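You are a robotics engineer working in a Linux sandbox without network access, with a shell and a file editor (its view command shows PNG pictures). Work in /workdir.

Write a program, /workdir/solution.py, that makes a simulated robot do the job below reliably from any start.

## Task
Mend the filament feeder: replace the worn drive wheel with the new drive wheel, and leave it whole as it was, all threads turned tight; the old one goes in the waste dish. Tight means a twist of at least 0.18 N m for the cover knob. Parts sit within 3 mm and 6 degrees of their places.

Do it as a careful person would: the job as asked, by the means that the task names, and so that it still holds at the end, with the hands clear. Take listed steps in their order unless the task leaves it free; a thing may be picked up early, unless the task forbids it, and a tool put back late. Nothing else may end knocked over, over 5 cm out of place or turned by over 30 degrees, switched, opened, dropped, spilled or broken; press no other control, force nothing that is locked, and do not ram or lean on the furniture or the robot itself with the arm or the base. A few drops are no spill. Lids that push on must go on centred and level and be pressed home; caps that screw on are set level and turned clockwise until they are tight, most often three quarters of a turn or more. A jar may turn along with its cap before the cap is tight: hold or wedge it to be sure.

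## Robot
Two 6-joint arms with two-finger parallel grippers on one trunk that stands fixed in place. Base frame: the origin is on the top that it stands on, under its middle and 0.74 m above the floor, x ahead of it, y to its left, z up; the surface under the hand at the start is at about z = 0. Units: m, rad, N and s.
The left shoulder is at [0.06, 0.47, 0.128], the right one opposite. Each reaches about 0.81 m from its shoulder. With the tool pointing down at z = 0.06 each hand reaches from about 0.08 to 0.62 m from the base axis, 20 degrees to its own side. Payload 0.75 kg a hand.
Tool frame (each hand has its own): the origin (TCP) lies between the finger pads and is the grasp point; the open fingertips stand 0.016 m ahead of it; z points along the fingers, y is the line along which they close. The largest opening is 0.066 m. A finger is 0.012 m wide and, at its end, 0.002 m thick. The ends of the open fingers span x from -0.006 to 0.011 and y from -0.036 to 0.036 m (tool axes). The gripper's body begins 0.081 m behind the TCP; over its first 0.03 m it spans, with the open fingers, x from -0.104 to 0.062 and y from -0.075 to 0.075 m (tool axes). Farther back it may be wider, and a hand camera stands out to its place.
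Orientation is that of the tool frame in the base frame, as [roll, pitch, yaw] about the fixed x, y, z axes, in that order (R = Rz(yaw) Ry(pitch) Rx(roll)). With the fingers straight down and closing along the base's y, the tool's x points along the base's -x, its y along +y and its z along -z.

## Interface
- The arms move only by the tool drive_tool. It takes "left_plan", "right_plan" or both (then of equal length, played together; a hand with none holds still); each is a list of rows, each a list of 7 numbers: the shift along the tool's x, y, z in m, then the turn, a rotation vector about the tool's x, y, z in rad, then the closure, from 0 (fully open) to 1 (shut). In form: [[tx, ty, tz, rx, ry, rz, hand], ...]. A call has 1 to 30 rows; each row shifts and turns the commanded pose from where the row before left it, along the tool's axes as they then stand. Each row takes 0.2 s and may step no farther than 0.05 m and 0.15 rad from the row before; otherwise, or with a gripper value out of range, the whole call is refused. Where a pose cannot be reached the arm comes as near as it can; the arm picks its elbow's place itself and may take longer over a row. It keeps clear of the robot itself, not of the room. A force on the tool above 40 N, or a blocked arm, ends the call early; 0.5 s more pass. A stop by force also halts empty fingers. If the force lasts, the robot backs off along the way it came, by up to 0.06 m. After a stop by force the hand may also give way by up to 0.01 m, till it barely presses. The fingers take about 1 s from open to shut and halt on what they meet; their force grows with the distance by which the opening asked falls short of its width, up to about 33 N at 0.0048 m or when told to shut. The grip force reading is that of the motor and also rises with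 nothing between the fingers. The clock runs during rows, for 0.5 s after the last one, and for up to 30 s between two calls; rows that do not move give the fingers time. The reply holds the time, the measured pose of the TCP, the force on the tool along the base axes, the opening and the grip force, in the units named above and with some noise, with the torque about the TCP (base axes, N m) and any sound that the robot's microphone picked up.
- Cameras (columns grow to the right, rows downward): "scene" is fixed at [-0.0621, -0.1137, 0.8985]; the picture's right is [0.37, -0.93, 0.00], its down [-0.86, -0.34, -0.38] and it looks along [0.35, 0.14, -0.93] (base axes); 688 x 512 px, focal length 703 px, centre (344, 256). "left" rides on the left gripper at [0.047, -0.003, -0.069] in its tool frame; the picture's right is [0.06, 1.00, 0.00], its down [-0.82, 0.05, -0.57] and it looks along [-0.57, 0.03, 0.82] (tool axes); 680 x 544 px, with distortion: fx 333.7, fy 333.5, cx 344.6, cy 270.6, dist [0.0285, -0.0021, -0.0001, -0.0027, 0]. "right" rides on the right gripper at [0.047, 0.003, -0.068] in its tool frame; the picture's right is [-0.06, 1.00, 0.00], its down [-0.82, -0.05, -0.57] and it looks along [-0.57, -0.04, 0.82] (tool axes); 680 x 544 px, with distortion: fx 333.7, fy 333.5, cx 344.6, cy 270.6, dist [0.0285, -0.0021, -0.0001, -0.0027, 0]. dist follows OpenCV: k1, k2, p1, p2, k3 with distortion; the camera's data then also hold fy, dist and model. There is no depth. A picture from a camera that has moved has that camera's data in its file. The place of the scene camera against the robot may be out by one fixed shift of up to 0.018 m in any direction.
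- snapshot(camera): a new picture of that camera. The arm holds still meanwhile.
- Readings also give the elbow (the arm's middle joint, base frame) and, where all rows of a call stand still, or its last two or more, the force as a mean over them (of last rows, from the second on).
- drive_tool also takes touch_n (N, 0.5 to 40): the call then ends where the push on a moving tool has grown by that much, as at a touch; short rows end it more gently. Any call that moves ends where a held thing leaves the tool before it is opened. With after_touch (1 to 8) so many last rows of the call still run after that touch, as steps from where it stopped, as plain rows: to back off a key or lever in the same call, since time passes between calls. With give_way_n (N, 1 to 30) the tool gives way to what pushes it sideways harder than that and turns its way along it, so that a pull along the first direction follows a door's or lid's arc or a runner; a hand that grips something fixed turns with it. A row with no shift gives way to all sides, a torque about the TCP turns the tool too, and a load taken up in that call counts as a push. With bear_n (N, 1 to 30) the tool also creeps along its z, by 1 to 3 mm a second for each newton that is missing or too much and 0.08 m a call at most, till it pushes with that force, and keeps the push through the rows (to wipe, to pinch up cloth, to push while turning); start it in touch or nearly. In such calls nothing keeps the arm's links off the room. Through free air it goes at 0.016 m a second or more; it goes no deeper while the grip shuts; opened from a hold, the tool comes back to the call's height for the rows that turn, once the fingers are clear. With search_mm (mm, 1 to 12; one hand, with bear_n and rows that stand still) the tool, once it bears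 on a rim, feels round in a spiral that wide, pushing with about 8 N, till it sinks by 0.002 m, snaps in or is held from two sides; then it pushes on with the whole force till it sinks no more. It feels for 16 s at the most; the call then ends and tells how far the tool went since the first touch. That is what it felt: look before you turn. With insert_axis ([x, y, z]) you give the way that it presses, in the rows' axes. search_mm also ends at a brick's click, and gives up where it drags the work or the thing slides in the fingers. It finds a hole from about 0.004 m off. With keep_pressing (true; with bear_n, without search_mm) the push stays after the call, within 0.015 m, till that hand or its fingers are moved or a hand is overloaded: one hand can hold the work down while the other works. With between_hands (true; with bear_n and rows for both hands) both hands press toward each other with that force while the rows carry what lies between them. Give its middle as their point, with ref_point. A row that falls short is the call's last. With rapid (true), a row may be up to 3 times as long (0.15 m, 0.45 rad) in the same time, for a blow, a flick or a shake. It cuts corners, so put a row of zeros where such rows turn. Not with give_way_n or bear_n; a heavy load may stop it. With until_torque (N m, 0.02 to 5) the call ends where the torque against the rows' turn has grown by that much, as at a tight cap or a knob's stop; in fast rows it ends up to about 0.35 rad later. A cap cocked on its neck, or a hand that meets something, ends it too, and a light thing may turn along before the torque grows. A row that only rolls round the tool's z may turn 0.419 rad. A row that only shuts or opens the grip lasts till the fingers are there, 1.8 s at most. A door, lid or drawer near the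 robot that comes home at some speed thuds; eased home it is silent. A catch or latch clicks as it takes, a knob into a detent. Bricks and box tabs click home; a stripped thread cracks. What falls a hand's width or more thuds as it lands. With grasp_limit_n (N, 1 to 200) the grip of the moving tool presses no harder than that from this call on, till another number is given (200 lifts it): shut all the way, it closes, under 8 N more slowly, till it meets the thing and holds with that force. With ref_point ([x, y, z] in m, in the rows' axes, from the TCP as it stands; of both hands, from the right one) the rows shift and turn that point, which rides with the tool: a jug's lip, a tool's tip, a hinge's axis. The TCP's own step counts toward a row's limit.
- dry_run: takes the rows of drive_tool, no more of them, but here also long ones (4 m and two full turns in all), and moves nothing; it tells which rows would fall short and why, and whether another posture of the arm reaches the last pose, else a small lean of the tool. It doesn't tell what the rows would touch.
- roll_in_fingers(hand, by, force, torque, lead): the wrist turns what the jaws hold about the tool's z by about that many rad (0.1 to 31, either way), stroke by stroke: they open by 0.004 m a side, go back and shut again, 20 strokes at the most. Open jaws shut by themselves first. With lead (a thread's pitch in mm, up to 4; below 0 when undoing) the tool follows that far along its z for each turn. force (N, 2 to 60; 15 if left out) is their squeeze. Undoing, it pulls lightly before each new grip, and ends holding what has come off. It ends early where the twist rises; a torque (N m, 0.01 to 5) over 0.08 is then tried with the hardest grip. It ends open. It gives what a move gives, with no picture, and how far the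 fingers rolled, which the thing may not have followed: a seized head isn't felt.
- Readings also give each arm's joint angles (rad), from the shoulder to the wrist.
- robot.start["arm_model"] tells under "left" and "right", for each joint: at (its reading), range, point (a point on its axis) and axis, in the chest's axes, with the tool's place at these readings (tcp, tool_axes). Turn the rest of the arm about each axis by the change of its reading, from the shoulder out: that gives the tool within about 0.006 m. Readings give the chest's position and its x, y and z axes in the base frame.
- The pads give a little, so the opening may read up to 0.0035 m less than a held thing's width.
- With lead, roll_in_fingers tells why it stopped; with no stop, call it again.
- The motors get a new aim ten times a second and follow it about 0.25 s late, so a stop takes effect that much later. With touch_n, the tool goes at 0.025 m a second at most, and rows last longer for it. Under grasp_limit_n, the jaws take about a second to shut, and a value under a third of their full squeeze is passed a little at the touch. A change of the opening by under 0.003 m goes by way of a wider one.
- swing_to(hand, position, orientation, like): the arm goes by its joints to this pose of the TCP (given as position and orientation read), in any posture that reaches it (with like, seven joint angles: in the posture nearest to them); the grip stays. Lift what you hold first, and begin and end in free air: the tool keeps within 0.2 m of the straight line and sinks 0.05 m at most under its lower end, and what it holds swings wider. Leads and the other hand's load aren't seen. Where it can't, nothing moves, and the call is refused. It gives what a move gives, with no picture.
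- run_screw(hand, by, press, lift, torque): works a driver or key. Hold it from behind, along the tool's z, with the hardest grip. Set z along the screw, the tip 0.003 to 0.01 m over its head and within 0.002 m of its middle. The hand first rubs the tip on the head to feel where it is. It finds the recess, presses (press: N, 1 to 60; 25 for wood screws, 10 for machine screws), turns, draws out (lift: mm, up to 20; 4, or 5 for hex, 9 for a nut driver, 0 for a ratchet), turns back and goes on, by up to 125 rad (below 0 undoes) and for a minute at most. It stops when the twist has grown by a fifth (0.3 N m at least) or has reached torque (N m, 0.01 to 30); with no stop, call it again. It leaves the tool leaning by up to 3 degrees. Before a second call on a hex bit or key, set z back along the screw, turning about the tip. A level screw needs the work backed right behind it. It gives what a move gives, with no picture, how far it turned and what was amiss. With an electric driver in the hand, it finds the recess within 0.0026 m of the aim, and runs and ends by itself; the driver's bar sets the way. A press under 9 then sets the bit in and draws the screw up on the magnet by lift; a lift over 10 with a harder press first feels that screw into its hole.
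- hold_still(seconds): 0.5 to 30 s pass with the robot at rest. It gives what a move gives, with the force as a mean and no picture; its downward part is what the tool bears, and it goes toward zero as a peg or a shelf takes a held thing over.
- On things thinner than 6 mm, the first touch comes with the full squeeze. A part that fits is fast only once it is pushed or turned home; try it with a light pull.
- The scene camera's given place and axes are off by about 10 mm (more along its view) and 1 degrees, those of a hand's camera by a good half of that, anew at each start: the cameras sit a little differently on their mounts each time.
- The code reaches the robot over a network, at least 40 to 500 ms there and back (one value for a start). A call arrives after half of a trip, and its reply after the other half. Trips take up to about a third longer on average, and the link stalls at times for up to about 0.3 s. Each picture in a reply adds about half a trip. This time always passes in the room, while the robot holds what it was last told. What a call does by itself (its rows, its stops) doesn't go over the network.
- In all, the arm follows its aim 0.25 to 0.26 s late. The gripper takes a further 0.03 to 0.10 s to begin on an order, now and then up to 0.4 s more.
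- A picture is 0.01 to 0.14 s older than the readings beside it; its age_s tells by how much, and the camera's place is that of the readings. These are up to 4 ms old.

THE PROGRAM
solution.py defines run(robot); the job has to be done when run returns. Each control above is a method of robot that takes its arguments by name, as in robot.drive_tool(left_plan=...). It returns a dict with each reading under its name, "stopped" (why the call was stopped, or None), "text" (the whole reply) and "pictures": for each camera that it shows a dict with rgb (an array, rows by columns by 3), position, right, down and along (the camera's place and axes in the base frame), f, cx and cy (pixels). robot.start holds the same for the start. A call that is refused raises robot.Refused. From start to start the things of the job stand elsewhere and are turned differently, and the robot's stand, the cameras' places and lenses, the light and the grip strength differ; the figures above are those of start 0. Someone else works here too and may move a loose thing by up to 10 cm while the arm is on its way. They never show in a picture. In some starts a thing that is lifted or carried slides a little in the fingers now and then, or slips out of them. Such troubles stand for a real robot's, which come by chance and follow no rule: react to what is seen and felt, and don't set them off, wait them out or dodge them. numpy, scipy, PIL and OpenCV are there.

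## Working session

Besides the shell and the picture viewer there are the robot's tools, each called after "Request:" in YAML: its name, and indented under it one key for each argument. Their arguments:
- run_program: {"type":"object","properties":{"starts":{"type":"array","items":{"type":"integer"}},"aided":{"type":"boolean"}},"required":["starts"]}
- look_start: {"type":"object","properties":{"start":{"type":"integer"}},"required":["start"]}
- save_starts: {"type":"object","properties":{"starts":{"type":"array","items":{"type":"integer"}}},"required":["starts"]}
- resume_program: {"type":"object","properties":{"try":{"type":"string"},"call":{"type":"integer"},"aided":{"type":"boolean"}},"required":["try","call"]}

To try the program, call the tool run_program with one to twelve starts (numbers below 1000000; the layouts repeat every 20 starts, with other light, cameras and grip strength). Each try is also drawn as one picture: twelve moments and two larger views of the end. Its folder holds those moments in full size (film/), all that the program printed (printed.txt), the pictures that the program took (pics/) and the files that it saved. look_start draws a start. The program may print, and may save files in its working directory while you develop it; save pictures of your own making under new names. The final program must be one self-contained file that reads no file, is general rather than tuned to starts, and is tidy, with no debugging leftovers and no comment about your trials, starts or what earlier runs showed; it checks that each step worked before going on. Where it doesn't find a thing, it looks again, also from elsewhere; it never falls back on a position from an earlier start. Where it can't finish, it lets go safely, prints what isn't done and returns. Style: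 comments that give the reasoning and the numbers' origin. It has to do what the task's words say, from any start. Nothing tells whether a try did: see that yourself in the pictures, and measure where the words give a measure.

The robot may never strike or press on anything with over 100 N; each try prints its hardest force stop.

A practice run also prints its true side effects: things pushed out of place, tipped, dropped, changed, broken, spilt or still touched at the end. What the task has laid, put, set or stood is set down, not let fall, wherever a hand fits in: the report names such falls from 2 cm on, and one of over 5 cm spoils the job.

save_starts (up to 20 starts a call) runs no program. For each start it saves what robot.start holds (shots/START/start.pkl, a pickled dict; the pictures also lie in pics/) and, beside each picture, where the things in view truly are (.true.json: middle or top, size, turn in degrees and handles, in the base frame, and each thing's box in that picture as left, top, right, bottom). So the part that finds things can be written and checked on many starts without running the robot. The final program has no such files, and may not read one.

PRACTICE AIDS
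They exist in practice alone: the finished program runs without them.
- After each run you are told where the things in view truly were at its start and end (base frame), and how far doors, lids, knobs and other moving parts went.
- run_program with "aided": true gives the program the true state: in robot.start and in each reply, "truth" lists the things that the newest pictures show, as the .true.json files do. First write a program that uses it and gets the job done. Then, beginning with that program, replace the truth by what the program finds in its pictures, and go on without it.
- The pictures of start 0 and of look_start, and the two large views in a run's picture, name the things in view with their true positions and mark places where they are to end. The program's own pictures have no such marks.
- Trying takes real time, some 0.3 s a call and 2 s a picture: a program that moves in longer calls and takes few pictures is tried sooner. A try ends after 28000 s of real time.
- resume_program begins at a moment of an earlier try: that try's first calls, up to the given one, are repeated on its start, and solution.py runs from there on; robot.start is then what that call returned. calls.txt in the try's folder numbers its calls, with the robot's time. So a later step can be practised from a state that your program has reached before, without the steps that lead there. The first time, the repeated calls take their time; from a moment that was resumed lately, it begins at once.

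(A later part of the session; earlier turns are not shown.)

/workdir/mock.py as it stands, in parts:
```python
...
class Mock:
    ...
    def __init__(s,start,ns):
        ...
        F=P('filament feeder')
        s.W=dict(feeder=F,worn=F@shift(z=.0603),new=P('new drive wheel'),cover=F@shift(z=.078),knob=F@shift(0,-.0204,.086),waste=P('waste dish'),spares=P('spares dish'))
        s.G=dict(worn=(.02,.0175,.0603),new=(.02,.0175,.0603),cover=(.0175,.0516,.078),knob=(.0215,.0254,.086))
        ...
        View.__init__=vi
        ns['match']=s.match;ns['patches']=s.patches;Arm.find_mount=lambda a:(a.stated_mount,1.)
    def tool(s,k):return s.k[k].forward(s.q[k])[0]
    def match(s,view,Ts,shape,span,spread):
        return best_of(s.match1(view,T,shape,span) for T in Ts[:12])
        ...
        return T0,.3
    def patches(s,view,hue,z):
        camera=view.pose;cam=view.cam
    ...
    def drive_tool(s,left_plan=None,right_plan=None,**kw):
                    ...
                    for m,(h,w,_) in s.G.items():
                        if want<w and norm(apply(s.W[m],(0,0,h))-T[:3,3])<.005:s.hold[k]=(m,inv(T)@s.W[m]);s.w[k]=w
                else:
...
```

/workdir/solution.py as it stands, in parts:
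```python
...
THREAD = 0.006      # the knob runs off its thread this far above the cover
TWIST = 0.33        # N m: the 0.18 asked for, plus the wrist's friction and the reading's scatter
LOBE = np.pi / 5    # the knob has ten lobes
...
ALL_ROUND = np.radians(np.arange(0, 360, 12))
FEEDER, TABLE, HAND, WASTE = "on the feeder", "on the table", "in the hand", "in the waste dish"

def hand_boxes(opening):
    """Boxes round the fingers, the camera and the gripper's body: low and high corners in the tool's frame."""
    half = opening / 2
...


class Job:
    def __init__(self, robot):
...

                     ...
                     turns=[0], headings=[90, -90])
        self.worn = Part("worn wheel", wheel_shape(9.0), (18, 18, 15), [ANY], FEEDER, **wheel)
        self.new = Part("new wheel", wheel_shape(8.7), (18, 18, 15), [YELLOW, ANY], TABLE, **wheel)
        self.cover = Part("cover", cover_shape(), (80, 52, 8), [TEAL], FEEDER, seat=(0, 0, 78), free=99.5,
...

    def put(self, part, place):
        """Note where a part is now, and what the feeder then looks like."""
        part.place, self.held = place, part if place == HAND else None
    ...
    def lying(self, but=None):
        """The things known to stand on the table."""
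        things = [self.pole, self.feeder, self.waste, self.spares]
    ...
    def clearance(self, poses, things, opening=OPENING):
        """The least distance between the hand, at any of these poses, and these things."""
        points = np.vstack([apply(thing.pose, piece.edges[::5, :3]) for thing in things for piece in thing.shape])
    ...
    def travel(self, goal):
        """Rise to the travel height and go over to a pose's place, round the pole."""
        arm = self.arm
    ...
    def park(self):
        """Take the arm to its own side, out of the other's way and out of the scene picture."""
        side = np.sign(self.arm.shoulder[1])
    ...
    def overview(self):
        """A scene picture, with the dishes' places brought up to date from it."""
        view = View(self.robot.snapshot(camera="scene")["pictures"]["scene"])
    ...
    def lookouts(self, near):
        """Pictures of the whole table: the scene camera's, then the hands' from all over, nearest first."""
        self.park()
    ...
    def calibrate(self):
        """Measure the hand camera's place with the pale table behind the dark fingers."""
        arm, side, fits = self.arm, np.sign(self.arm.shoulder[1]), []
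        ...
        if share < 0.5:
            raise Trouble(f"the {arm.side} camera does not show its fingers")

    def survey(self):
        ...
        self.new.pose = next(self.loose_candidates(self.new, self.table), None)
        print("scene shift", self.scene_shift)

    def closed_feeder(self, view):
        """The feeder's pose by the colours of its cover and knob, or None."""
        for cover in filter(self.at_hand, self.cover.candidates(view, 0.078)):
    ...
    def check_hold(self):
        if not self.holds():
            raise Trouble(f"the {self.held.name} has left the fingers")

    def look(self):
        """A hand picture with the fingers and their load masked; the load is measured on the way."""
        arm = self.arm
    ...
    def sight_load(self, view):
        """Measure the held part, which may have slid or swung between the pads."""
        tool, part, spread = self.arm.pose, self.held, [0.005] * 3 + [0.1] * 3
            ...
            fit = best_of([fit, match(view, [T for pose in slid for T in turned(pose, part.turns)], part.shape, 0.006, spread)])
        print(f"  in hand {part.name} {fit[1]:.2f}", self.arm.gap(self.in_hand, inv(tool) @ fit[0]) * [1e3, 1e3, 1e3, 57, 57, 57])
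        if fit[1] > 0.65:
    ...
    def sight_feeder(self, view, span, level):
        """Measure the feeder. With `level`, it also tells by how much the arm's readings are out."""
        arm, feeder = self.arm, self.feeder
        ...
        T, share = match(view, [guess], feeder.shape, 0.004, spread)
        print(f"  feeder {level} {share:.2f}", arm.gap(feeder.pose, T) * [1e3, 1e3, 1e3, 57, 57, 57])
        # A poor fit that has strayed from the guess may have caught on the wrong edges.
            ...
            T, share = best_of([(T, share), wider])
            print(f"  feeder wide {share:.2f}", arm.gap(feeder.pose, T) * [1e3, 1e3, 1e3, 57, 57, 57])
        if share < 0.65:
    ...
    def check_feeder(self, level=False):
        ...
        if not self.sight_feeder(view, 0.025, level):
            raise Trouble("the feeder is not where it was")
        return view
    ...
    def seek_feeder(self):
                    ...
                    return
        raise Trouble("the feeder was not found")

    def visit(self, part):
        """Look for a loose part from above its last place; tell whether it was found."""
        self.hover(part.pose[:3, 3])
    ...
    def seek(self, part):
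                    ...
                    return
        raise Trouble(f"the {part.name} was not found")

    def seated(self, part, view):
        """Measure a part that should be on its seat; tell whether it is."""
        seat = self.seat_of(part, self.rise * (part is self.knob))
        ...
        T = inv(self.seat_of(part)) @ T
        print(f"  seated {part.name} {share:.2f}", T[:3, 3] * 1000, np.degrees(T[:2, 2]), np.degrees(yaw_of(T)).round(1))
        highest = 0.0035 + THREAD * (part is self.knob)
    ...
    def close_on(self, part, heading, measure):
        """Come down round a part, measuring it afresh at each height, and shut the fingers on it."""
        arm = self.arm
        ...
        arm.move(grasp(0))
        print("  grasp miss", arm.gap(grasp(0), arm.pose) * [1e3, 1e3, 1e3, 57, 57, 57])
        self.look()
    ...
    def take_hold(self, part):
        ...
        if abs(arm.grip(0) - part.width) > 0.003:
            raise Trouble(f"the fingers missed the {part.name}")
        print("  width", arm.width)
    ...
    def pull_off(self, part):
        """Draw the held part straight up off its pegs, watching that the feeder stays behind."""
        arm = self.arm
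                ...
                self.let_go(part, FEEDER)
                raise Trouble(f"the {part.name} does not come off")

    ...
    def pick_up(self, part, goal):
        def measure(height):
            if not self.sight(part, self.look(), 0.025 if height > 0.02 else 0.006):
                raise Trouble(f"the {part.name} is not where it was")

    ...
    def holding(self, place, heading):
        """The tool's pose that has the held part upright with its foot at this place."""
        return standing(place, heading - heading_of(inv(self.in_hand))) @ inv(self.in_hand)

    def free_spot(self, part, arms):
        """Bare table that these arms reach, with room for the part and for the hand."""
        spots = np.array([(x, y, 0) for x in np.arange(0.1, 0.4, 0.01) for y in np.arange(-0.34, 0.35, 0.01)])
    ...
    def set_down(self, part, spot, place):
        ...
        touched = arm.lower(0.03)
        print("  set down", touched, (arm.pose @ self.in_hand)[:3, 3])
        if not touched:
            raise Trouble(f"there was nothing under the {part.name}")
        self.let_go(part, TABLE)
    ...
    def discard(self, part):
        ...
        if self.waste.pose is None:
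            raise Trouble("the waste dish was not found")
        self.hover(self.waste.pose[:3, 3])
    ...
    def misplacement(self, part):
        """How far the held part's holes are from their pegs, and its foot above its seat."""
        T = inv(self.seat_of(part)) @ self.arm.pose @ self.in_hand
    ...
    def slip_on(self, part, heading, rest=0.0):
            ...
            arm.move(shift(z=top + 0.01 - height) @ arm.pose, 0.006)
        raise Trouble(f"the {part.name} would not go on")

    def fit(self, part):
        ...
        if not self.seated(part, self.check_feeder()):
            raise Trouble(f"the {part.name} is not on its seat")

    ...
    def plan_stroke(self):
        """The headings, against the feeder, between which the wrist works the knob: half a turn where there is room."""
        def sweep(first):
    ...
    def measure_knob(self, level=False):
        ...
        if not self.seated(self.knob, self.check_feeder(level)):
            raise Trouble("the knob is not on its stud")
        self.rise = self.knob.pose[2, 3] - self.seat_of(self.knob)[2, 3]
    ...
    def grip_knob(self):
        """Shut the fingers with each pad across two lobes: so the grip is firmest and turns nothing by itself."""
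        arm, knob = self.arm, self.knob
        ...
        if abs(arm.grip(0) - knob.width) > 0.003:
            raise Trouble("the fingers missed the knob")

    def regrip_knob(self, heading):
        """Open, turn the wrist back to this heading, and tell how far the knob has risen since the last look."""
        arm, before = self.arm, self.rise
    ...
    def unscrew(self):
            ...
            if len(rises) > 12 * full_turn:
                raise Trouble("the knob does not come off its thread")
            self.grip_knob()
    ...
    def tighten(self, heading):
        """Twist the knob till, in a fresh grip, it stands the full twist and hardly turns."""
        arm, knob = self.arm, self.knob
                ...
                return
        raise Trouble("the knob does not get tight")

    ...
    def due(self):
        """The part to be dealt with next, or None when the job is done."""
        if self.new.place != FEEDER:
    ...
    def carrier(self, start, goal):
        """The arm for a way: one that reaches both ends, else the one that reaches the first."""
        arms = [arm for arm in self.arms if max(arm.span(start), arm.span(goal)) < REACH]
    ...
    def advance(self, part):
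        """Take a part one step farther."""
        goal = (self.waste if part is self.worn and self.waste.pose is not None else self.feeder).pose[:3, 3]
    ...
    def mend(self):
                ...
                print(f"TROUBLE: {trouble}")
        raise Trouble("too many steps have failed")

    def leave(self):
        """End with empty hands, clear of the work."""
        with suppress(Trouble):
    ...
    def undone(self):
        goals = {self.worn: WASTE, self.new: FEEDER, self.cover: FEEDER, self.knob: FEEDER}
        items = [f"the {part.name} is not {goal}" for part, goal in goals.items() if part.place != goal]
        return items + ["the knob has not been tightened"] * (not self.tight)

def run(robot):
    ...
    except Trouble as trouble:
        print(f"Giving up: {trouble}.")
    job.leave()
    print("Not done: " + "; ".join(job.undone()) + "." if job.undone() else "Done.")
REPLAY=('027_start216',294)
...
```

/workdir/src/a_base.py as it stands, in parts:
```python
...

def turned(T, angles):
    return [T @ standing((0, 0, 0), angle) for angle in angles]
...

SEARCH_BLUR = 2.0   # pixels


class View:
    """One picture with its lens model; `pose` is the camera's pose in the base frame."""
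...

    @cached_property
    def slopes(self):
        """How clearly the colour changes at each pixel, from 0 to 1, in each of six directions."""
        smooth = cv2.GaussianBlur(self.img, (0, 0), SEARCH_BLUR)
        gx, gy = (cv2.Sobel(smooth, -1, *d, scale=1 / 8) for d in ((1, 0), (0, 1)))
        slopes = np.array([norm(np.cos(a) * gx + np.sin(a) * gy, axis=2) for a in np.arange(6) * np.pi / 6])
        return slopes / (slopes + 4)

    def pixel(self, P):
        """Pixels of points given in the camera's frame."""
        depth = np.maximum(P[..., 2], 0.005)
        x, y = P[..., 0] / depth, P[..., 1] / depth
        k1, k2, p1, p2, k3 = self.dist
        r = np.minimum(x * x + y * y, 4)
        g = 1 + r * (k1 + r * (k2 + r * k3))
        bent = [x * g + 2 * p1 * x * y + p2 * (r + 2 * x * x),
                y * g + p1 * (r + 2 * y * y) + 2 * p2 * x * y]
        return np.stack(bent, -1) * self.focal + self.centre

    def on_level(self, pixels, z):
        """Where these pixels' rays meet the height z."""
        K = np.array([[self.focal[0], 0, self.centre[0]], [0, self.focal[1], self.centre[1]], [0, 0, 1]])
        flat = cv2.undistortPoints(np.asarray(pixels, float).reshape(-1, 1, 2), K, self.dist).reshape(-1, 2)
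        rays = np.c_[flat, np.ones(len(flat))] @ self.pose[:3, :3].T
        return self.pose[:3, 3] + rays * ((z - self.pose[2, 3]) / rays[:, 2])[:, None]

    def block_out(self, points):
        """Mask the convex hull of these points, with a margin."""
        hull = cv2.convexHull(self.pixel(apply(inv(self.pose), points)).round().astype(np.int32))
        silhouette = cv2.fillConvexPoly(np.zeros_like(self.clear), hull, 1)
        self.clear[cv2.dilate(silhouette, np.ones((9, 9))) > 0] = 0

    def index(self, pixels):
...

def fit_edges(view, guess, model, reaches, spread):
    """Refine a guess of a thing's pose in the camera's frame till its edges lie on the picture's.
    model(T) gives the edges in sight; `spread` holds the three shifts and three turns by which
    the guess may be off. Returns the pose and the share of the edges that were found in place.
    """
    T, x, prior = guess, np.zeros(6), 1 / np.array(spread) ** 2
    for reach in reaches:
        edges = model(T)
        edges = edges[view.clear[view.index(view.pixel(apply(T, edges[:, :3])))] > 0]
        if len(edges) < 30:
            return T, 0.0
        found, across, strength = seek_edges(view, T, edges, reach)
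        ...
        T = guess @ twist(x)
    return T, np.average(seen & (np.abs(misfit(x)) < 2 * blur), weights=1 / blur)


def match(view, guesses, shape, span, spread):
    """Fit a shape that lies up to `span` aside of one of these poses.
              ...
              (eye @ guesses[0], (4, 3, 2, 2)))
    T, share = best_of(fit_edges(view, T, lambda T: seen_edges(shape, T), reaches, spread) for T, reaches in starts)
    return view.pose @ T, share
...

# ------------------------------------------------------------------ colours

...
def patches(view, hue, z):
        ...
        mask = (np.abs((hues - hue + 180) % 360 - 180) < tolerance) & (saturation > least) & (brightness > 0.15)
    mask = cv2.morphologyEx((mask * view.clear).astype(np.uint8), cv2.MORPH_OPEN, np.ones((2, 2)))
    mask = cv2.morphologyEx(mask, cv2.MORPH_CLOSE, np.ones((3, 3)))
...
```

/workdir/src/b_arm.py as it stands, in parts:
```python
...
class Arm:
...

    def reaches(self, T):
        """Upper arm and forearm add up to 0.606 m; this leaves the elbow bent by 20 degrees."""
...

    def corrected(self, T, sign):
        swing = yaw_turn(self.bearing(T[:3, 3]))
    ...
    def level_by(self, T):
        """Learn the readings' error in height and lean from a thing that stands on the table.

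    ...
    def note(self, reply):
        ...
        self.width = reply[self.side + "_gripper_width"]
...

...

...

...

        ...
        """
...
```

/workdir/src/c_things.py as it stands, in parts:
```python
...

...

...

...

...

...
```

```bash
cd /workdir && python3 - <<'E'
from ed import Ed
e=Ed('a_base.py')
e.sub('''    def block_out(self, points):
        """Mask the convex hull of these points, with a margin."""
        hull = cv2.convexHull(self.pixel(apply(inv(self.pose), points)).round().astype(np.int32))
        silhouette = cv2.fillConvexPoly(np.zeros_like(self.clear), hull, 1)
        self.clear[cv2.dilate(silhouette, np.ones((9, 9))) > 0] = 0
''','''    @cached_property
    def tints(self):
        """Hue, saturation and brightness of each pixel against the table, the palest large surface."""
        top = self.img.max(2)
        pale = top - self.img.min(2) < 0.25 * top
        table = np.median(self.img[pale & (top >= np.median(top[pale]))], axis=0)
        return cv2.split(cv2.cvtColor(self.img / table, cv2.COLOR_RGB2HSV))

    def coloured(self, hue):
        hues, saturation, brightness = self.tints
        tolerance, least = {RED: (11, 0.42), YELLOW: (18, 0.35)}.get(hue, (24, 0.2))
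        return (np.abs((hues - hue + 180) % 360 - 180) < tolerance) & (saturation > least) & (brightness > 0.15)

    def silhouette(self, points, margin=0):
        """The pixels within the convex hull of these points, or up to `margin` pixels outside it."""
        hull = cv2.convexHull(self.pixel(apply(inv(self.pose), points)).round().astype(np.int32))
        inside = cv2.fillConvexPoly(np.zeros_like(self.clear), hull, 1)
        return cv2.dilate(inside, np.ones((2 * margin + 1,) * 2)) > 0

    def block_out(self, points):
        self.clear[self.silhouette(points, 4)] = 0

    def share_of(self, hue, points):
        """How much of what is in sight within the hull of these points has this hue."""
        inside = self.silhouette(points) & (self.clear > 0)
        return self.coloured(hue)[inside].sum() / max(1, inside.sum())
''')
e.sub('''SEARCH_BLUR = 2.0   # pixels
''','''SEARCH_BLUR = 2.0   # pixels
# Hues in degrees, once the table is taken for grey; they keep within 15 degrees in any light.
RED, YELLOW, GREEN, TEAL, ANY = 0, 42, 125, 182, None
''')
e.cut('# ------------------------------------------------------------------ colours','    mask = cv2.morphologyEx((mask','''def patches(view, hue, z, hidden=False):
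    """The patches of one hue, laid out at the height z: (pose, length, width) of each."""
    if hue is ANY:      # no hue to go by: whatever is lighter or darker than what lies round it
        brightness, reach = view.tints[2], int(0.06 * view.focal[0] / (view.pose[2, 3] - z)) | 1
        around = cv2.medianBlur(np.clip(100 * brightness, 1, 255).astype(np.uint8), min(reach, 201)) / 100
        mask = (brightness < 0.78 * around) | (brightness > 1.3 * around)
    else:
        mask = view.coloured(hue)
''')
e.sub("mask = cv2.morphologyEx((mask * view.clear).astype(np.uint8), cv2.MORPH_OPEN, np.ones((2, 2)))","mask = cv2.morphologyEx(np.where(hidden, 0, mask * view.clear), cv2.MORPH_OPEN, np.ones((2, 2)))")
e.sub('def fit_edges(view, guess, model, reaches, spread):','def fit_edges(view, guess, model, reaches, spread, least=0.5):')
e.sub('''the guess may be off. Returns the pose and the share of the edges that were found in place.
''','''the guess may be off. Returns the pose and the share of the edges that were found in place.
    A few edges fit anywhere, so the share shrinks where less than the part `least` of them shows.
''')
e.sub('''        edges = model(T)
        edges = edges[view.clear[view.index(view.pixel(apply(T, edges[:, :3])))] > 0]
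        if len(edges) < 30:''','''        edges = model(T)
        shown = view.clear[view.index(view.pixel(apply(T, edges[:, :3])))] > 0
        edges = edges[shown]
        if len(edges) < 30:''')
e.sub("return T, np.average(seen & (np.abs(misfit(x)) < 2 * blur), weights=1 / blur)","return T, np.average(seen & (np.abs(misfit(x)) < 2 * blur), weights=1 / blur) * min(1, shown.mean() / least)")
e.sub('def match(view, guesses, shape, span, spread):','def match(view, guesses, shape, span, spread, least=0.5):')
e.sub("    T, share = best_of(fit_edges(view, T, lambda T: seen_edges(shape, T), reaches, spread) for T, reaches in starts)","    T, share = best_of(fit_edges(view, T, lambda T: seen_edges(shape, T), reaches, spread, least)\n                       for T, reaches in starts)")
e.sub('''def turned(T, angles):''','''def tipped(T, R, pivot):
    """A pose, turned by R about a point."""
    return frame(R, pivot - R @ pivot) @ T


def turned(T, angles):''')
e.save()

e=Ed('b_arm.py')
e.cut('    def reaches(self, T):','    def corrected','''    def overreach(self, T):
        """By how much a pose is too far out. Upper arm and forearm span 0.597 m with the elbow still bent."""
        wrist = apply(self.corrected(T, -1), self.wrist) - self.shoulder
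        return max(0.0, norm(wrist[:2]) - np.sqrt(0.597 ** 2 - wrist[2] ** 2))

    def within_reach(self, T):
        return shift(*yaw_turn(self.bearing(T[:3, 3])) @ [-self.overreach(T), 0, 0]) @ T

''')
e.cut('    def lower(self, depth','    def feel_for_peg','''    def lower(self, depth, step=0.0025):
        """Go straight down by up to `depth`, and tell whether something stopped the tool.

        Far out the arm is soft and a touch shows as a stall. Near the shoulder it is stiff and
        the force tells sooner: friction alone stays under 6 N in such steps.
        """
        top, down, sunk = self.pose, 0.0, 0.0
        while sunk < depth:
            down, before = max(down, sunk) + step, sunk
            self.move(shift(z=-down) @ top, least=LEAST_FINE_STEP, touching=True)
            sunk = top[2, 3] - self.pose[2, 3]
            if sunk - before < step / 2 and self.bearing_force > 12 or sunk - before < step / 3 and down - sunk > 0.005:
                return True
        return False

''')
e.sub('''        self.twist = reply[self.side + "_torque"][2]
''','''        self.bearing_force, self.twist = reply[self.side + "_force"][2], reply[self.side + "_torque"][2]
''')
e.s=e.s.replace('bearing_force','upthrust')
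e.save()

e=Ed('c_things.py')
e.cut('    def candidates(self, view, z=0.0):','    def gap_to','''    def candidates(self, view, z=0.0, tolerance=1.0, hidden=False):
        """Poses of the patches that have its colour and size, for a foot at the height z.

        Those of just the right size come first, and among them the nearest to its last place.
        """
        last, found = np.zeros(2) if self.pose is None else self.pose[:2, 3], []
        for rank, hue in enumerate(self.hues):
            for pose, *sides in patches(view, hue, z + 0.6 * self.size[2], hidden):
                excess = sides - self.size[:2]
                excess[0] -= np.clip(excess[0], 0, self.size[2])    # seen aslant, its height adds to its length
                misfit = np.abs(excess).max() / (0.0035 + 0.06 * self.size[1])
                if misfit < tolerance:
                    found.append(((rank, misfit > 1, norm(pose[:2, 3] - last)), shift(z=z) @ pose))
        return [pose for _, pose in sorted(found, key=lambda pair: pair[0])]

''')
e.cut('class Part(Thing):',None,'''class Part(Thing):
    """A part of the feeder.

    seat: its foot in the feeder's frame; free: the height from which it is clear of its pegs;
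    holes: where those go through it; pinch: where the fingertips take it; lead: how far the hand
    stands off that place toward its camera; width: the opening read when it is held; opening:
    the one to come down round it with; turns: those at which it looks different; grips: the
    hand's headings, against the part, at which the pads lie well on it; headings: those, against
    the feeder, at which the fingers have room on its seat.
    """

    def __init__(self, name, shape, size, hues, place, *,
                 seat, free, holes, pinch, lead=0, width, opening, turns, grips, headings):
        super().__init__(name, shape, size, hues)
        self.place = place
        self.seat, self.pinch, self.holes = (np.array(points) / 1000 for points in (seat, pinch, holes))
        self.free, self.lead, self.width, self.opening = np.array([free, lead, width, opening]) / 1000
        self.turns, self.grips, self.headings = (np.radians(angles) for angles in (turns, grips, headings))
        self.middle = np.array([*self.pinch[:2], self.size[2] / 2])

    def facing_up(self, T):
        """Each part looks the same upside down: of its two poses, the one whose z axis points up."""
        return T if T[2, 2] > 0 else T @ frame(turn([0, np.pi, 0]), (0, 0, self.size[2]))

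    def postures(self, T):
        """Poses in which it leans, or lies on its side, where it would stand at T."""
        poses = []
        for tilt, ways in ((0.45, 8), (0.95, 8), (np.pi / 2, 16)):
            rise = self.size[1] / 2 * np.sin(tilt) + self.size[2] / 2 * (np.cos(tilt) - 1)
            for way in np.arange(8) / ways * 2 * np.pi:
                lean = turn(yaw_turn(way) @ [tilt, 0, 0])
                poses += [shift(z=rise) @ tipped(pose, lean, apply(T, self.middle)) for pose in turned(T, self.turns)]
        return poses

    def grasp(self, pose, heading, lean=0.0):
        """The tool's pose that pinches it: as straight down as the closing line allows, then leant about that."""
        across = pose[:3, :3] @ hanging((0, 0, 0), heading)[:3, 1]
        ahead = np.cross(across, [0, 0, -1])
        ahead /= norm(ahead) + 1e-9
        R = np.c_[ahead, across, np.cross(ahead, across)] @ turn([0, lean, 0])
        # A leaning finger reaches lower by its corner, 6 mm off its middle line.
        middle = apply(pose, self.middle) + [0, 0, 0.006 * abs(np.sin(lean))]
        return frame(R, middle) @ shift(self.lead, 0, self.middle[2] - self.pinch[2] - TIP)
''')
e.save()
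E
cat > src/d_job.py <<'E'


# ------------------------------------------------------------------ the job

TRAVEL = 0.15       # height of the TCP at which hand and load clear the feeder
REACH = 0.55        # level distance from the shoulder up to which a hand works well pointing down
LEAN = np.pi / 6    # up to this lean the gripper's body stays clear of the table
THREAD = 0.006      # the knob runs off its thread this far above the cover
TWIST = 0.33        # N m: the 0.18 asked for, plus the wrist's friction and the reading's scatter
LOBE = np.pi / 5    # the knob has ten lobes
ALL_ROUND = np.radians(np.arange(0, 360, 12))
FEEDER, TABLE, HAND, WASTE, ASTRAY = "on its seat", "on the table", "in the hand", "in the waste dish", "astray"

# By how much (m, rad) a guessed pose may be off, for a thing that stands and for one that may lean.
STANDING, LEANING = [0.02, 0.02, 0.006, 0.02, 0.02, 0.2], [0.008, 0.008, 0.008, 0.2, 0.2, 0.2]
# A part in plain sight has over 0.85 of its edges in place; chance fits stay under 0.7.
SURE, FOUND = 0.85, 0.72


def hand_boxes(opening):
    """Boxes round the fingers, the camera and the gripper's body: low and high corners in the tool's frame."""
    half = opening / 2
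    return np.array([((-0.007, -half - 0.004, 0.008), (0.011, half + 0.004, TIP)),
                     ((-0.008, -half - 0.011, -0.012), (0.017, half + 0.011, 0.008)),
                     ((-0.016, -half - 0.026, -0.081), (0.030, half + 0.026, -0.012)),
                     ((0.025, -0.025, -0.13), (0.085, 0.025, -0.052)),
                     ((-0.115, -0.075, -0.3), (0.07, 0.075, -0.081))])


def clearance(poses, things, opening=OPENING):
    """The least distance between the hand, at any of these poses, and these things."""
    points = np.vstack([apply(thing.pose, piece.edges[::3, :3]) for thing in things for piece in thing.shape])
    low, high = hand_boxes(opening).transpose(1, 0, 2)[:, :, None]
    local = [apply(inv(T), points) for T in poses]
    return min(np.maximum(low - P, P - high).max(2).min() for P in local)


class Job:
    def __init__(self, robot):
        self.robot = robot
        self.arms = [Arm(robot, side) for side in ("left", "right")]
        self.arm = None         # the arm at work; the other one is parked
        self.held = None        # the part in its fingers
        self.in_hand = None     # that part's pose in the tool's frame
        self.missed = []        # the tool's poses at which a grasp has failed
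        self.table = None       # the scene picture with nothing moved yet
        self.scene_shift = np.zeros(3)
        self.rise = 0.0         # height of the knob's foot over the cover
        self.tight = False

        wheel = dict(seat=(0, 0, 60.3), free=77, holes=[(0, 0, 0)], pinch=(0, 0, 4), width=16.8, opening=26,
                     turns=[0], grips=range(0, 360, 12), headings=[90, -90])
        self.worn = Part("worn wheel", wheel_shape(9.0), (18, 18, 14.8), [ANY], FEEDER, **wheel)
        self.new = Part("new wheel", wheel_shape(8.7), (18, 18, 14.8), [YELLOW, ANY], TABLE, **wheel)
        # The lead lets the camera see the feeder past the held cover's end.
        self.cover = Part("cover", cover_shape(), (80, 52, 8), [TEAL], FEEDER, seat=(0, 0, 78), free=99.5,
                          holes=[(*STUD, 0), (*PIN, 0), (-PIN[0], PIN[1], 0)], pinch=(0, -0.9, 1.5), lead=7,
                          width=51.6, opening=64.6, turns=[-4, 0, 4, 176, 180, 184], grips=[0, 180], headings=[0, 180])
        self.knob = Part("knob", knob_shape(), (27, 27, 13.3), [YELLOW], FEEDER, seat=(*STUD, 86), free=99.5,
                         holes=[(0, 0, 0)], pinch=(0, 0, 5.5), width=25.4, opening=38.4,
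                         turns=range(0, 36, 6), grips=range(0, 360, 36), headings=range(0, 360, 12))
        self.parts = [self.worn, self.new, self.cover, self.knob]
        self.feeder = Thing("feeder", None, (108, 88, 100))
        self.waste = Thing("waste dish", dish_shape(22), (120, 100, 22), [RED])
        self.spares = Thing("spares dish", dish_shape(13), (120, 100, 13), [GREEN])
        self.pole = Thing("pole", pole_shape(), (120, 120, 500))    # the robot's trunk
        self.pole.pose = np.eye(4)
        self.bare_feeder = feeder_shape()
        self.put(self.new, TABLE)

    def put(self, part, place):
        """Note where a part is now, and what the feeder then looks like."""
        part.place, self.held = place, part if place == HAND else None
        self.feeder.shape = list(self.bare_feeder)
        if FEEDER in (self.worn.place, self.new.place):
            self.feeder.shape += wheel_shape(8.85, 60.3)
        if self.cover.place == FEEDER:
            self.feeder.shape += cover_shape(78)
        if self.knob.place == FEEDER:
            self.feeder.shape.append(cylinder(*STUD, (86, 105), 14.5, drawn=False))

    def lying(self, but=None):
        """The things known to stand on the table."""
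        things = [self.pole, self.feeder, self.waste, self.spares]
        things += [part for part in self.parts if part.place in (TABLE, WASTE)]
        return [thing for thing in things if thing.pose is not None and thing is not but]

    def seat_of(self, part, rise=0.0):
        return self.feeder.pose @ shift(*part.seat) @ shift(z=rise)

    # ---- getting about

    def merit(self, poses, things, opening=OPENING):
        """Rate the hand's poses: first by reach and 3 mm of room, then by more room and an easy wrist."""
        room = clearance(poses, things, opening)
        wrist, overreach = max(abs(self.arm.wrist_at(T)) for T in poses), max(map(self.arm.overreach, poses))
        return 100 * (min(room - 0.003, 0) - overreach) + min(room, 0.03) - 0.002 * wrist - 10 * (wrist > WRIST)

    def travel(self, goal):
        """Rise to the travel height and go over to a pose's place, round the pole."""
        arm = self.arm

        def aloft(T):
            return arm.within_reach(shift(z=max(0, TRAVEL - T[2, 3])) @ T)

        if arm.pose[2, 3] < TRAVEL - 0.01:
            arm.move(aloft(arm.pose))
        route = [aloft(goal)]
        if clearance(arm.between(arm.pose, route[0]), [self.pole]) < 0.02:
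            hub = (0.23, np.sign(arm.shoulder[1]) * 0.1, TRAVEL)    # the hand can turn all round there
            wrists = [np.clip(arm.wrist_at(T), -2.5, 2.5) + arm.bearing(hub) - arm.bearing(T[:3, 3])
                      for T in (arm.pose, goal)]
            route = [hanging(hub, arm.bearing(hub) - np.clip(wrist, -WRIST, WRIST)) for wrist in wrists] + route
        for T in route:
            arm.move(T, 0.035)

    def hover(self, place):
        """Go to above a place, or as near to it as pole and reach allow, and open empty fingers wide."""
        place = place[:2] * max(1, 0.13 / norm(place[:2]))
        poses = [self.arm.within_reach(hanging((*place, TRAVEL), heading)) for heading in ALL_ROUND]
        self.travel(max(poses, key=lambda T: self.merit([T], [self.pole])))
        if not self.held and self.arm.closure > 0.1:
            self.arm.grip(OPENING)

    def park(self):
        """Take the arm to its own side, out of the other's way and out of the scene picture."""
        side = np.sign(self.arm.shoulder[1])
        self.travel(hanging((0.3, side * 0.47, 0.16), -side * 0.8))

    def use(self, arm):
        if self.arm not in (arm, None):
            self.park()
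        self.arm = arm

    def nearest_arm(self, place):
        return min(self.arms, key=lambda arm: arm.span(place))

    def carrier(self, start, goal):
        """The arm for a way: one that reaches both ends, else the one that reaches the first."""
        arms = [arm for arm in self.arms if max(arm.span(start), arm.span(goal)) < REACH]
        return min(arms, key=lambda arm: arm.span(goal)) if arms else self.nearest_arm(start)

    # ---- looking

    def overview(self):
        """A scene picture, with the dishes' places brought up to date from it."""
        view = View(self.robot.snapshot(camera="scene")["pictures"]["scene"])
        view.pose = shift(*self.scene_shift) @ view.pose
        self.sight_dishes(view)
        return view

    def look(self):
        """A hand picture with the fingers and their load masked; the load is measured on the way."""
        arm = self.arm
        view = arm.look()
        if self.held:
            self.check_hold()
            self.sight_load(view)
            view.block_out(apply(arm.pose @ self.in_hand, corners_of(self.held.shape)))
        for side in (-1, 1):
            view.block_out(apply(arm.pose, finger_corners(arm.width, side)))
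        return view

    def lookouts(self, near):
        """Pictures of the whole table: the scene camera's, then the hands' from all over, nearest first."""
        self.park()
        yield self.overview()
        spots = [np.array([x, y, 0]) for x in (0.17, 0.33) for y in (-0.27, -0.09, 0.09, 0.27)]
        for spot in sorted(spots, key=lambda spot: norm(spot - near)):
            if not self.held:
                self.use(self.nearest_arm(spot))
            self.hover(spot)
            view = self.look()
            self.sight_dishes(view)
            yield view

    def at_hand(self, pose):
        """Whether a place is on the work table, within the arms' reach."""
        x, y, _ = place = pose[:3, 3]
        return x > -0.05 and abs(y) < 0.45 and np.hypot(x, y) > 0.065 and self.nearest_arm(place).span(place) < 0.7

    def sight_dishes(self, view):
        for dish in (self.waste, self.spares):
            dish.pose = next(filter(self.at_hand, dish.candidates(view)), dish.pose)

    def holds(self):
        return self.held is not None and self.arm.width > self.held.width - 0.004

    def check_hold(self):
        if not self.holds():
            raise Trouble(f"the {self.held.name} has left the fingers")

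    def sight_load(self, view):
        """Measure the held part, which may have slid or swung between the pads."""
        tool, part, spread = self.arm.pose, self.held, [0.005] * 3 + [0.1] * 3
        fit = match(view, [tool @ self.in_hand], part.shape, 0.004, spread)
        if fit[1] < 0.75:
            slid = [tool @ shift(z=out) @ tipped(self.in_hand, turn([0, swing, 0]), np.array([0, 0, TIP / 2]))
                    for swing in np.radians(range(-30, 31, 10)) for out in (-0.004, 0, 0.004)]
            guesses = [T for pose in slid for T in turned(pose, part.turns)]
            fit = best_of([fit, match(view, guesses, part.shape, 0.006, spread)])
        print(f"  in hand {part.name} {fit[1]:.2f}", self.arm.gap(self.in_hand, inv(tool) @ fit[0]) * [1e3, 1e3, 1e3, 57, 57, 57])
        if fit[1] > 0.65:
            self.in_hand = inv(tool) @ fit[0]

    def calibrate(self):
        """Measure the hand camera's place with the pale table behind the dark fingers."""
        arm, side, fits = self.arm, np.sign(self.arm.shoulder[1]), []
        for heading in (1.1, 1.7, 0.5):
            self.travel(hanging((0.26, side * 0.47, TRAVEL), -side * heading))
            arm.move(shift(z=-0.04) @ arm.pose)
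            fits.append(arm.find_mount())
            if fits[-1][1] > SURE:
                break
        arm.mount, share = best_of(fits)
        print("  mount", [fit[1] for fit in fits], arm.gap(arm.stated_mount, arm.mount) * 1000)
        if share < 0.5:
            raise Trouble(f"the {arm.side} camera does not show its fingers")

    def survey(self):
        """Measure both hand cameras, and find the feeder, the dishes and the new wheel."""
        for arm in self.arms:
            self.use(arm)
            self.calibrate()
        self.park()
        self.table = self.overview()
        self.feeder.pose = self.closed_feeder(self.table)
        if self.feeder.pose is None:
            self.seek_feeder()
        seen = self.feeder.pose[:3, 3]
        self.use(self.nearest_arm(seen))
        self.seek_feeder()
        # The scene camera is out by a fixed shift of a few centimetres at the most.
        if norm(self.feeder.pose[:3, 3] - seen) < 0.05:
            self.scene_shift = self.feeder.pose[:3, 3] - seen
        self.table.pose = shift(*self.scene_shift) @ self.table.pose
        self.sight_dishes(self.table)
        self.new.pose = next(iter(self.likely_places(self.new, self.table)), None)
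        print("  scene shift", self.scene_shift)

    # ---- finding the feeder

    def closed_feeder(self, view):
        """The feeder's pose by the colours of its cover and knob, or None."""
        for cover in filter(self.at_hand, self.cover.candidates(view, 0.078)):
            for knob in self.knob.candidates(view, 0.086):
                x, y = apply(inv(cover), knob[:3, 3])[:2]
                if abs(x) < 0.01 and 0.01 < abs(y) < 0.03:
                    return cover @ standing((0, 0, -0.078), np.pi * (y > 0))
        return None

    def sight_feeder(self, view, span, level):
        """Measure the feeder. With `level`, it also tells by how much the arm's readings are out."""
        arm, feeder = self.arm, self.feeder
        guess = shift(z=-feeder.pose[2, 3]) @ feeder.pose
        spread = [0.02, 0.02, 0.02, 0.06, 0.06, 0.15] if level else [0.02, 0.02, 0.002, 0.003, 0.003, 0.1]
        least = 0.05 if self.held is self.cover and not level else 0.25

        def enough(T, share, margin=0.0):
            # Glare takes many of its edges; but a poor fit that has strayed may have caught on the wrong ones.
            strayed = norm(arm.gap(guess, T) / ([0.003] * 3 + [0.03] * 3)) > 1
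            return share > (0.65 if strayed else 0.45) + margin

        T, share = match(view, [guess], feeder.shape, 0.004, spread, least)
        print(f"  feeder {level} {share:.2f}", arm.gap(feeder.pose, T) * [1e3, 1e3, 1e3, 57, 57, 57])
        if not enough(T, share, 0.2):
            wider = match(view, turned(guess, np.radians(range(-20, 21, 4))), feeder.shape, span, spread, 2 * least)
            T, share = best_of([(T, share), wider])
            print(f"  feeder wide {share:.2f}", arm.gap(feeder.pose, T) * [1e3, 1e3, 1e3, 57, 57, 57])
        if not enough(T, share):
            return False
        if level:
            T = inv(view.pose) @ T
            arm.level_by(T)
            view.pose = arm.camera
            T = view.pose @ T
        feeder.pose = upright(T, 0.085)
        return True

    def check_feeder(self, level=False):
        """Measure the feeder from close by. Under the held cover too little of it may show."""
        view = self.look()
        if self.held is self.cover:
            self.sight_feeder(view, 0.008, False)
        elif not self.sight_feeder(view, 0.025, level):
            raise Trouble("the feeder is not where it was")
        return view

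    def visit_feeder(self):
        """Look for the feeder at its last place: from above, or from beside if the cover is in the way."""
        if self.held is self.cover:
            over = self.cover.grasp(self.seat_of(self.cover, 0.055), self.heading_at_feeder(self.cover))
            self.travel(max((over @ shift(y=y) for y in (-0.085, 0.085)), key=lambda T: self.merit([T], [self.pole])))
        else:
            self.hover(self.feeder.pose[:3, 3])
        return self.sight_feeder(self.look(), 0.055, True)

    def seek_feeder(self):
        feeder = self.feeder
        if feeder.pose is not None and self.visit_feeder():
            return
        for view in self.lookouts((0.25, 0, 0) if feeder.pose is None else feeder.pose[:3, 3]):
            pose = self.closed_feeder(view)
            if pose is None and feeder.pose is not None:
                T, share = match(view, turned(feeder.pose, np.radians(range(-30, 31, 6))), feeder.shape, 0.12,
                                 [0.02, 0.02, 0.002, 0.003, 0.003, 0.1])
                pose = upright(T, 0) if share > 0.5 else None
            if pose is not None:
                feeder.pose = pose
                if self.visit_feeder():
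                    return
        raise Trouble("the feeder was not found")

    def seated(self, part, view):
        """Measure a part that should be on its seat; tell whether it is."""
        knob = part is self.knob
        guesses = turned(self.seat_of(part, self.rise * knob), part.turns if knob else [0])
        T, share = match(view, guesses, part.shape, 0.004, [0.002, 0.002, 0.01, 0.03, 0.03, 0.3])
        T = inv(self.seat_of(part)) @ T
        print(f"  seated {part.name} {share:.2f}", T[:3, 3] * 1000, np.degrees(T[:2, 2]), np.degrees(yaw_of(T)).round(1))
        # One picture tells a height to about 2 mm.
        if share < 0.6 or norm(T[:2, 3]) > 0.003 or T[2, 3] > 0.0035 + THREAD * knob or tilt_of(T) > 0.07:
            return False
        part.pose = self.seat_of(part, T[2, 3]) @ standing((0, 0, 0), yaw_of(T))
        if knob:
            self.rise = T[2, 3]
        return True

    # ---- finding loose parts

    def likely_places(self, part, view):
        """Where a loose part may be by its colour. One that has gone astray may also lie on the feeder."""
        feeder = view.silhouette(apply(self.feeder.pose, corners_of(self.feeder.shape)), 6)
        places = part.candidates(view, 0.002, 2.2, feeder)
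        if part.place == ASTRAY:
            for z in (0.013, 0.086 if self.cover.place == FEEDER else 0.06):    # its plate and its top
                places = [T for T in part.candidates(view, z, 2.2) if self.feeder.gap_to(T[:3, 3]) == 0] + places
        others = [other.pose[:3, 3] for other in self.parts if other in self.lying(but=part)]
        return [T for T in places if self.at_hand(T) and all(norm(T[:3, 3] - other) > 0.02 for other in others)]

    def sight(self, part, view, searches):
        """Measure a loose part by the best of these searches (guesses, span, spread); give that fit's share."""
        def fits():
            for guesses, span, spread in searches:
                T, share = match(view, guesses, part.shape, span, spread)
                # A smaller round thing nearer to the camera looks alike, and so do the two wheels but for the brass.
                risen = apply(T, part.middle)[2] - apply(guesses[0], part.middle)[2]
                yellow = view.share_of(YELLOW, apply(T, corners_of(part.shape))) > 0.15
                print(f"   try {share:.2f}", apply(T, part.middle) * 1000, round(np.degrees(tilt_of(T))), round(risen * 1000), yellow)
                if abs(risen) < 0.018 and yellow == (YELLOW in part.hues):
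                    yield part.facing_up(T), share

        T, share = best_of(fits())
        print(f"  sight {part.name} {share:.2f}", T is not None and self.arm.gap(part.pose, T) * [1e3, 1e3, 1e3, 57, 57, 57])
        if share > FOUND:
            # The arm's readings lean by up to 6 degrees, so what leans by less than twice that stands.
            part.pose = upright(T, part.size[2]) if tilt_of(T) < 0.2 else T
        return share

    def follow(self, part, span):
        """Measure a loose part afresh near its last pose."""
        spread = STANDING if tilt_of(part.pose) < 0.01 else LEANING
        if self.sight(part, self.look(), [([part.pose], span, spread)]) < FOUND:
            raise Trouble(f"the {part.name} is not where it was")

    def visit(self, part):
        """Look for a loose part from above its last place; tell whether it was found."""
        self.hover(part.pose[:3, 3])
        view = self.look()
        self.sight_dishes(view)
        places = self.likely_places(part, view)[:8] + [upright(part.pose, 0)] + [self.seat_of(part)] * (part.place == ASTRAY)
        searches = [(turned(T, part.turns), 0.008, STANDING) for T in places]
        if self.sight(part, view, searches) > SURE:
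            return True
        return self.sight(part, view, searches + [(part.postures(T), 0.008, LEANING) for T in places]) > FOUND

    def seek(self, part):
        """Find a loose part, and note what kind of place it is in."""
        def places():
            if part.pose is not None:
                yield part.pose
            for view in self.lookouts((self.feeder if part.pose is None else part).pose[:3, 3]):
                for pose in self.likely_places(part, view)[:2]:
                    self.use(self.nearest_arm(pose[:3, 3]))
                    yield pose

        for part.pose in places():
            if self.visit(part):
                return self.put(part, self.place_of(part))
        raise Trouble(f"the {part.name} was not found")

    def place_of(self, part):
        middle = apply(part.pose, part.middle)
        if middle[2] < 0.045:
            in_dish = part is self.worn and self.waste.pose is not None and self.waste.gap_to(middle) == 0
            return WASTE if in_dish else TABLE
        if norm(middle - apply(self.seat_of(part), part.middle)) < 0.015:
            self.put(part, FEEDER)
            view = self.look()
            if self.sight_feeder(view, 0.025, True) and self.seated(part, view):
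                return FEEDER
        return ASTRAY

    # ---- taking

    def heading_at_feeder(self, part):
        return max(part.headings, key=lambda heading: self.merit([part.grasp(self.seat_of(part), heading)], [self.pole]))

    def best_grip(self, part):
        """Heading and lean of the hand for a loose part: along the part's axis, as far as there is room."""
        wanted = self.heading_at_feeder(part)

        def merit(grip):
            T = part.grasp(part.pose, *grip)
            tried = sum(norm(Arm.gap(T, old) / ([0.01] * 3 + [0.4] * 3)) < 1 for old in self.missed)
            return (self.merit([T, T @ shift(z=-0.04)], self.lying(but=part), part.opening)
                    - 0.2 * tilt_of(inv(part.pose) @ T) - 0.1 * tried - 0.04 * (part is self.cover and grip[0] != wanted))

        grips = [(heading, LEAN * lean) for heading in part.grips for lean in (0, -0.5, 0.5, -1, 1)]
        return max((grip for grip in grips if tilt_of(part.grasp(part.pose, *grip)) < LEAN + 0.1), key=merit)

    def close_on(self, part, grip, measure):
        """Come down round a part, measuring it afresh at each height, and shut the fingers on it."""
        arm = self.arm

        def grasp(height):
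            return part.grasp(part.pose, *grip) @ shift(z=-height)

        self.travel(grasp(0.04))
        arm.grip(part.opening)
        for height in (0.04, 0.018, 0.006):
            arm.move(grasp(height))
            measure(height)
        self.missed.append(grasp(0))
        arm.move(grasp(0))
        print("  grasp miss", np.degrees(grip).round(), arm.gap(grasp(0), arm.pose) * [1e3, 1e3, 1e3, 57, 57, 57])
        self.take_hold(part)
        self.missed.pop()

    def take_hold(self, part):
        arm = self.arm
        if abs(arm.grip(0) - part.width) > 0.003:
            raise Trouble(f"the fingers missed the {part.name}")
        print("  width", arm.width)
        hand = arm.pose @ frame(turn([np.pi, 0, 0]))    # its z axis points from the part to the hand
        self.in_hand = inv(arm.pose) @ hand @ part.facing_up(inv(hand) @ part.pose)
        self.in_hand[1, 3] -= apply(self.in_hand, part.middle)[1]     # the fingers centre it
        self.put(part, HAND)

    def pull_off(self, part):
        """Draw the held part straight up off its pegs, watching that the feeder stays behind."""
        arm = self.arm
        top, before = arm.pose, self.misplacement(part)[1]
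        for rise in (0.004, 0.010, part.free - part.seat[2] + 0.008):
            arm.move(shift(z=rise) @ top, 0.004)
            print("  pulled", arm.gap(top, arm.pose) * 1000, arm.width, arm.reply[arm.side + "_force"])
            self.check_feeder()
            if rise > 0.008 and self.misplacement(part)[1] < before + 0.002:
                arm.move(top, 0.004)
                self.let_go(part, FEEDER)
                raise Trouble(f"the {part.name} does not come off")

    def take_off(self, part):
        def measure(height):
            self.check_feeder(level=height > 0.01)
            part.pose = self.seat_of(part)

        part.pose = self.seat_of(part)
        self.close_on(part, (self.heading_at_feeder(part), 0.0), measure)
        self.pull_off(part)

    def pick_up(self, part, goal):
        if part.pose is not None:
            self.use(self.carrier(part.pose[:3, 3], goal))
        self.seek(part)
        place, on_feeder = part.pose[:3, 3], part.place == ASTRAY
        if part.place not in (TABLE, ASTRAY) or part is not self.due():
            return      # it has turned up where it may stay
        if self.arm.span(place) > REACH and self.arm is not self.nearest_arm(place):
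            return      # it has turned up on the other arm's side
        self.close_on(part, self.best_grip(part), lambda height: self.follow(part, 0.025 if height > 0.02 else 0.006))
        if on_feeder:
            self.pull_off(part)

    # ---- putting down

    def holding(self, place, heading):
        """The tool's pose that has the held part upright with its foot at this place.

        The hand leans by 30 degrees at the most. A wheel that was taken lying then still
        leans as much, well short of the 50 at which it would fall on its side again.
        """
        T = standing(place, heading - heading_of(inv(self.in_hand))) @ inv(self.in_hand)
        axis = np.cross(T[:3, 2], [0, 0, -1])
        return tipped(T, turn(max(0, tilt_of(T) - LEAN) * axis / (norm(axis) + 1e-9)), place + self.held.middle)

    def free_spot(self, part, arms):
        """Bare table that these arms reach, with room for the part and for the hand."""
        spots = np.array([(x, y, 0) for x in np.arange(0.1, 0.4, 0.01) for y in np.arange(-0.34, 0.35, 0.01)])
        radius = norm(part.size[:2]) / 2
        spans = np.array([norm(spots[:, :2] - arm.shoulder[:2], axis=1) for arm in arms])
        room = np.min([thing.gap_to(spots) - radius for thing in self.lying(but=part)]
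                      + [norm(spots - self.feeder.pose[:3, 3], axis=1) - 0.11, norm(spots, axis=1) - 0.16], axis=0)
        # The scene picture shows the table's edge, and whatever else may lie about.
        _, saturation, brightness = self.table.tints
        bare = (saturation < 0.2) & (brightness > 0.5) & (self.table.clear > 0)
        rim = spots[:, None] + ring(0, 0, 0, radius + 0.02, 16)
        share = bare[self.table.index(self.table.pixel(apply(inv(self.table.pose), rim)))].mean(1)
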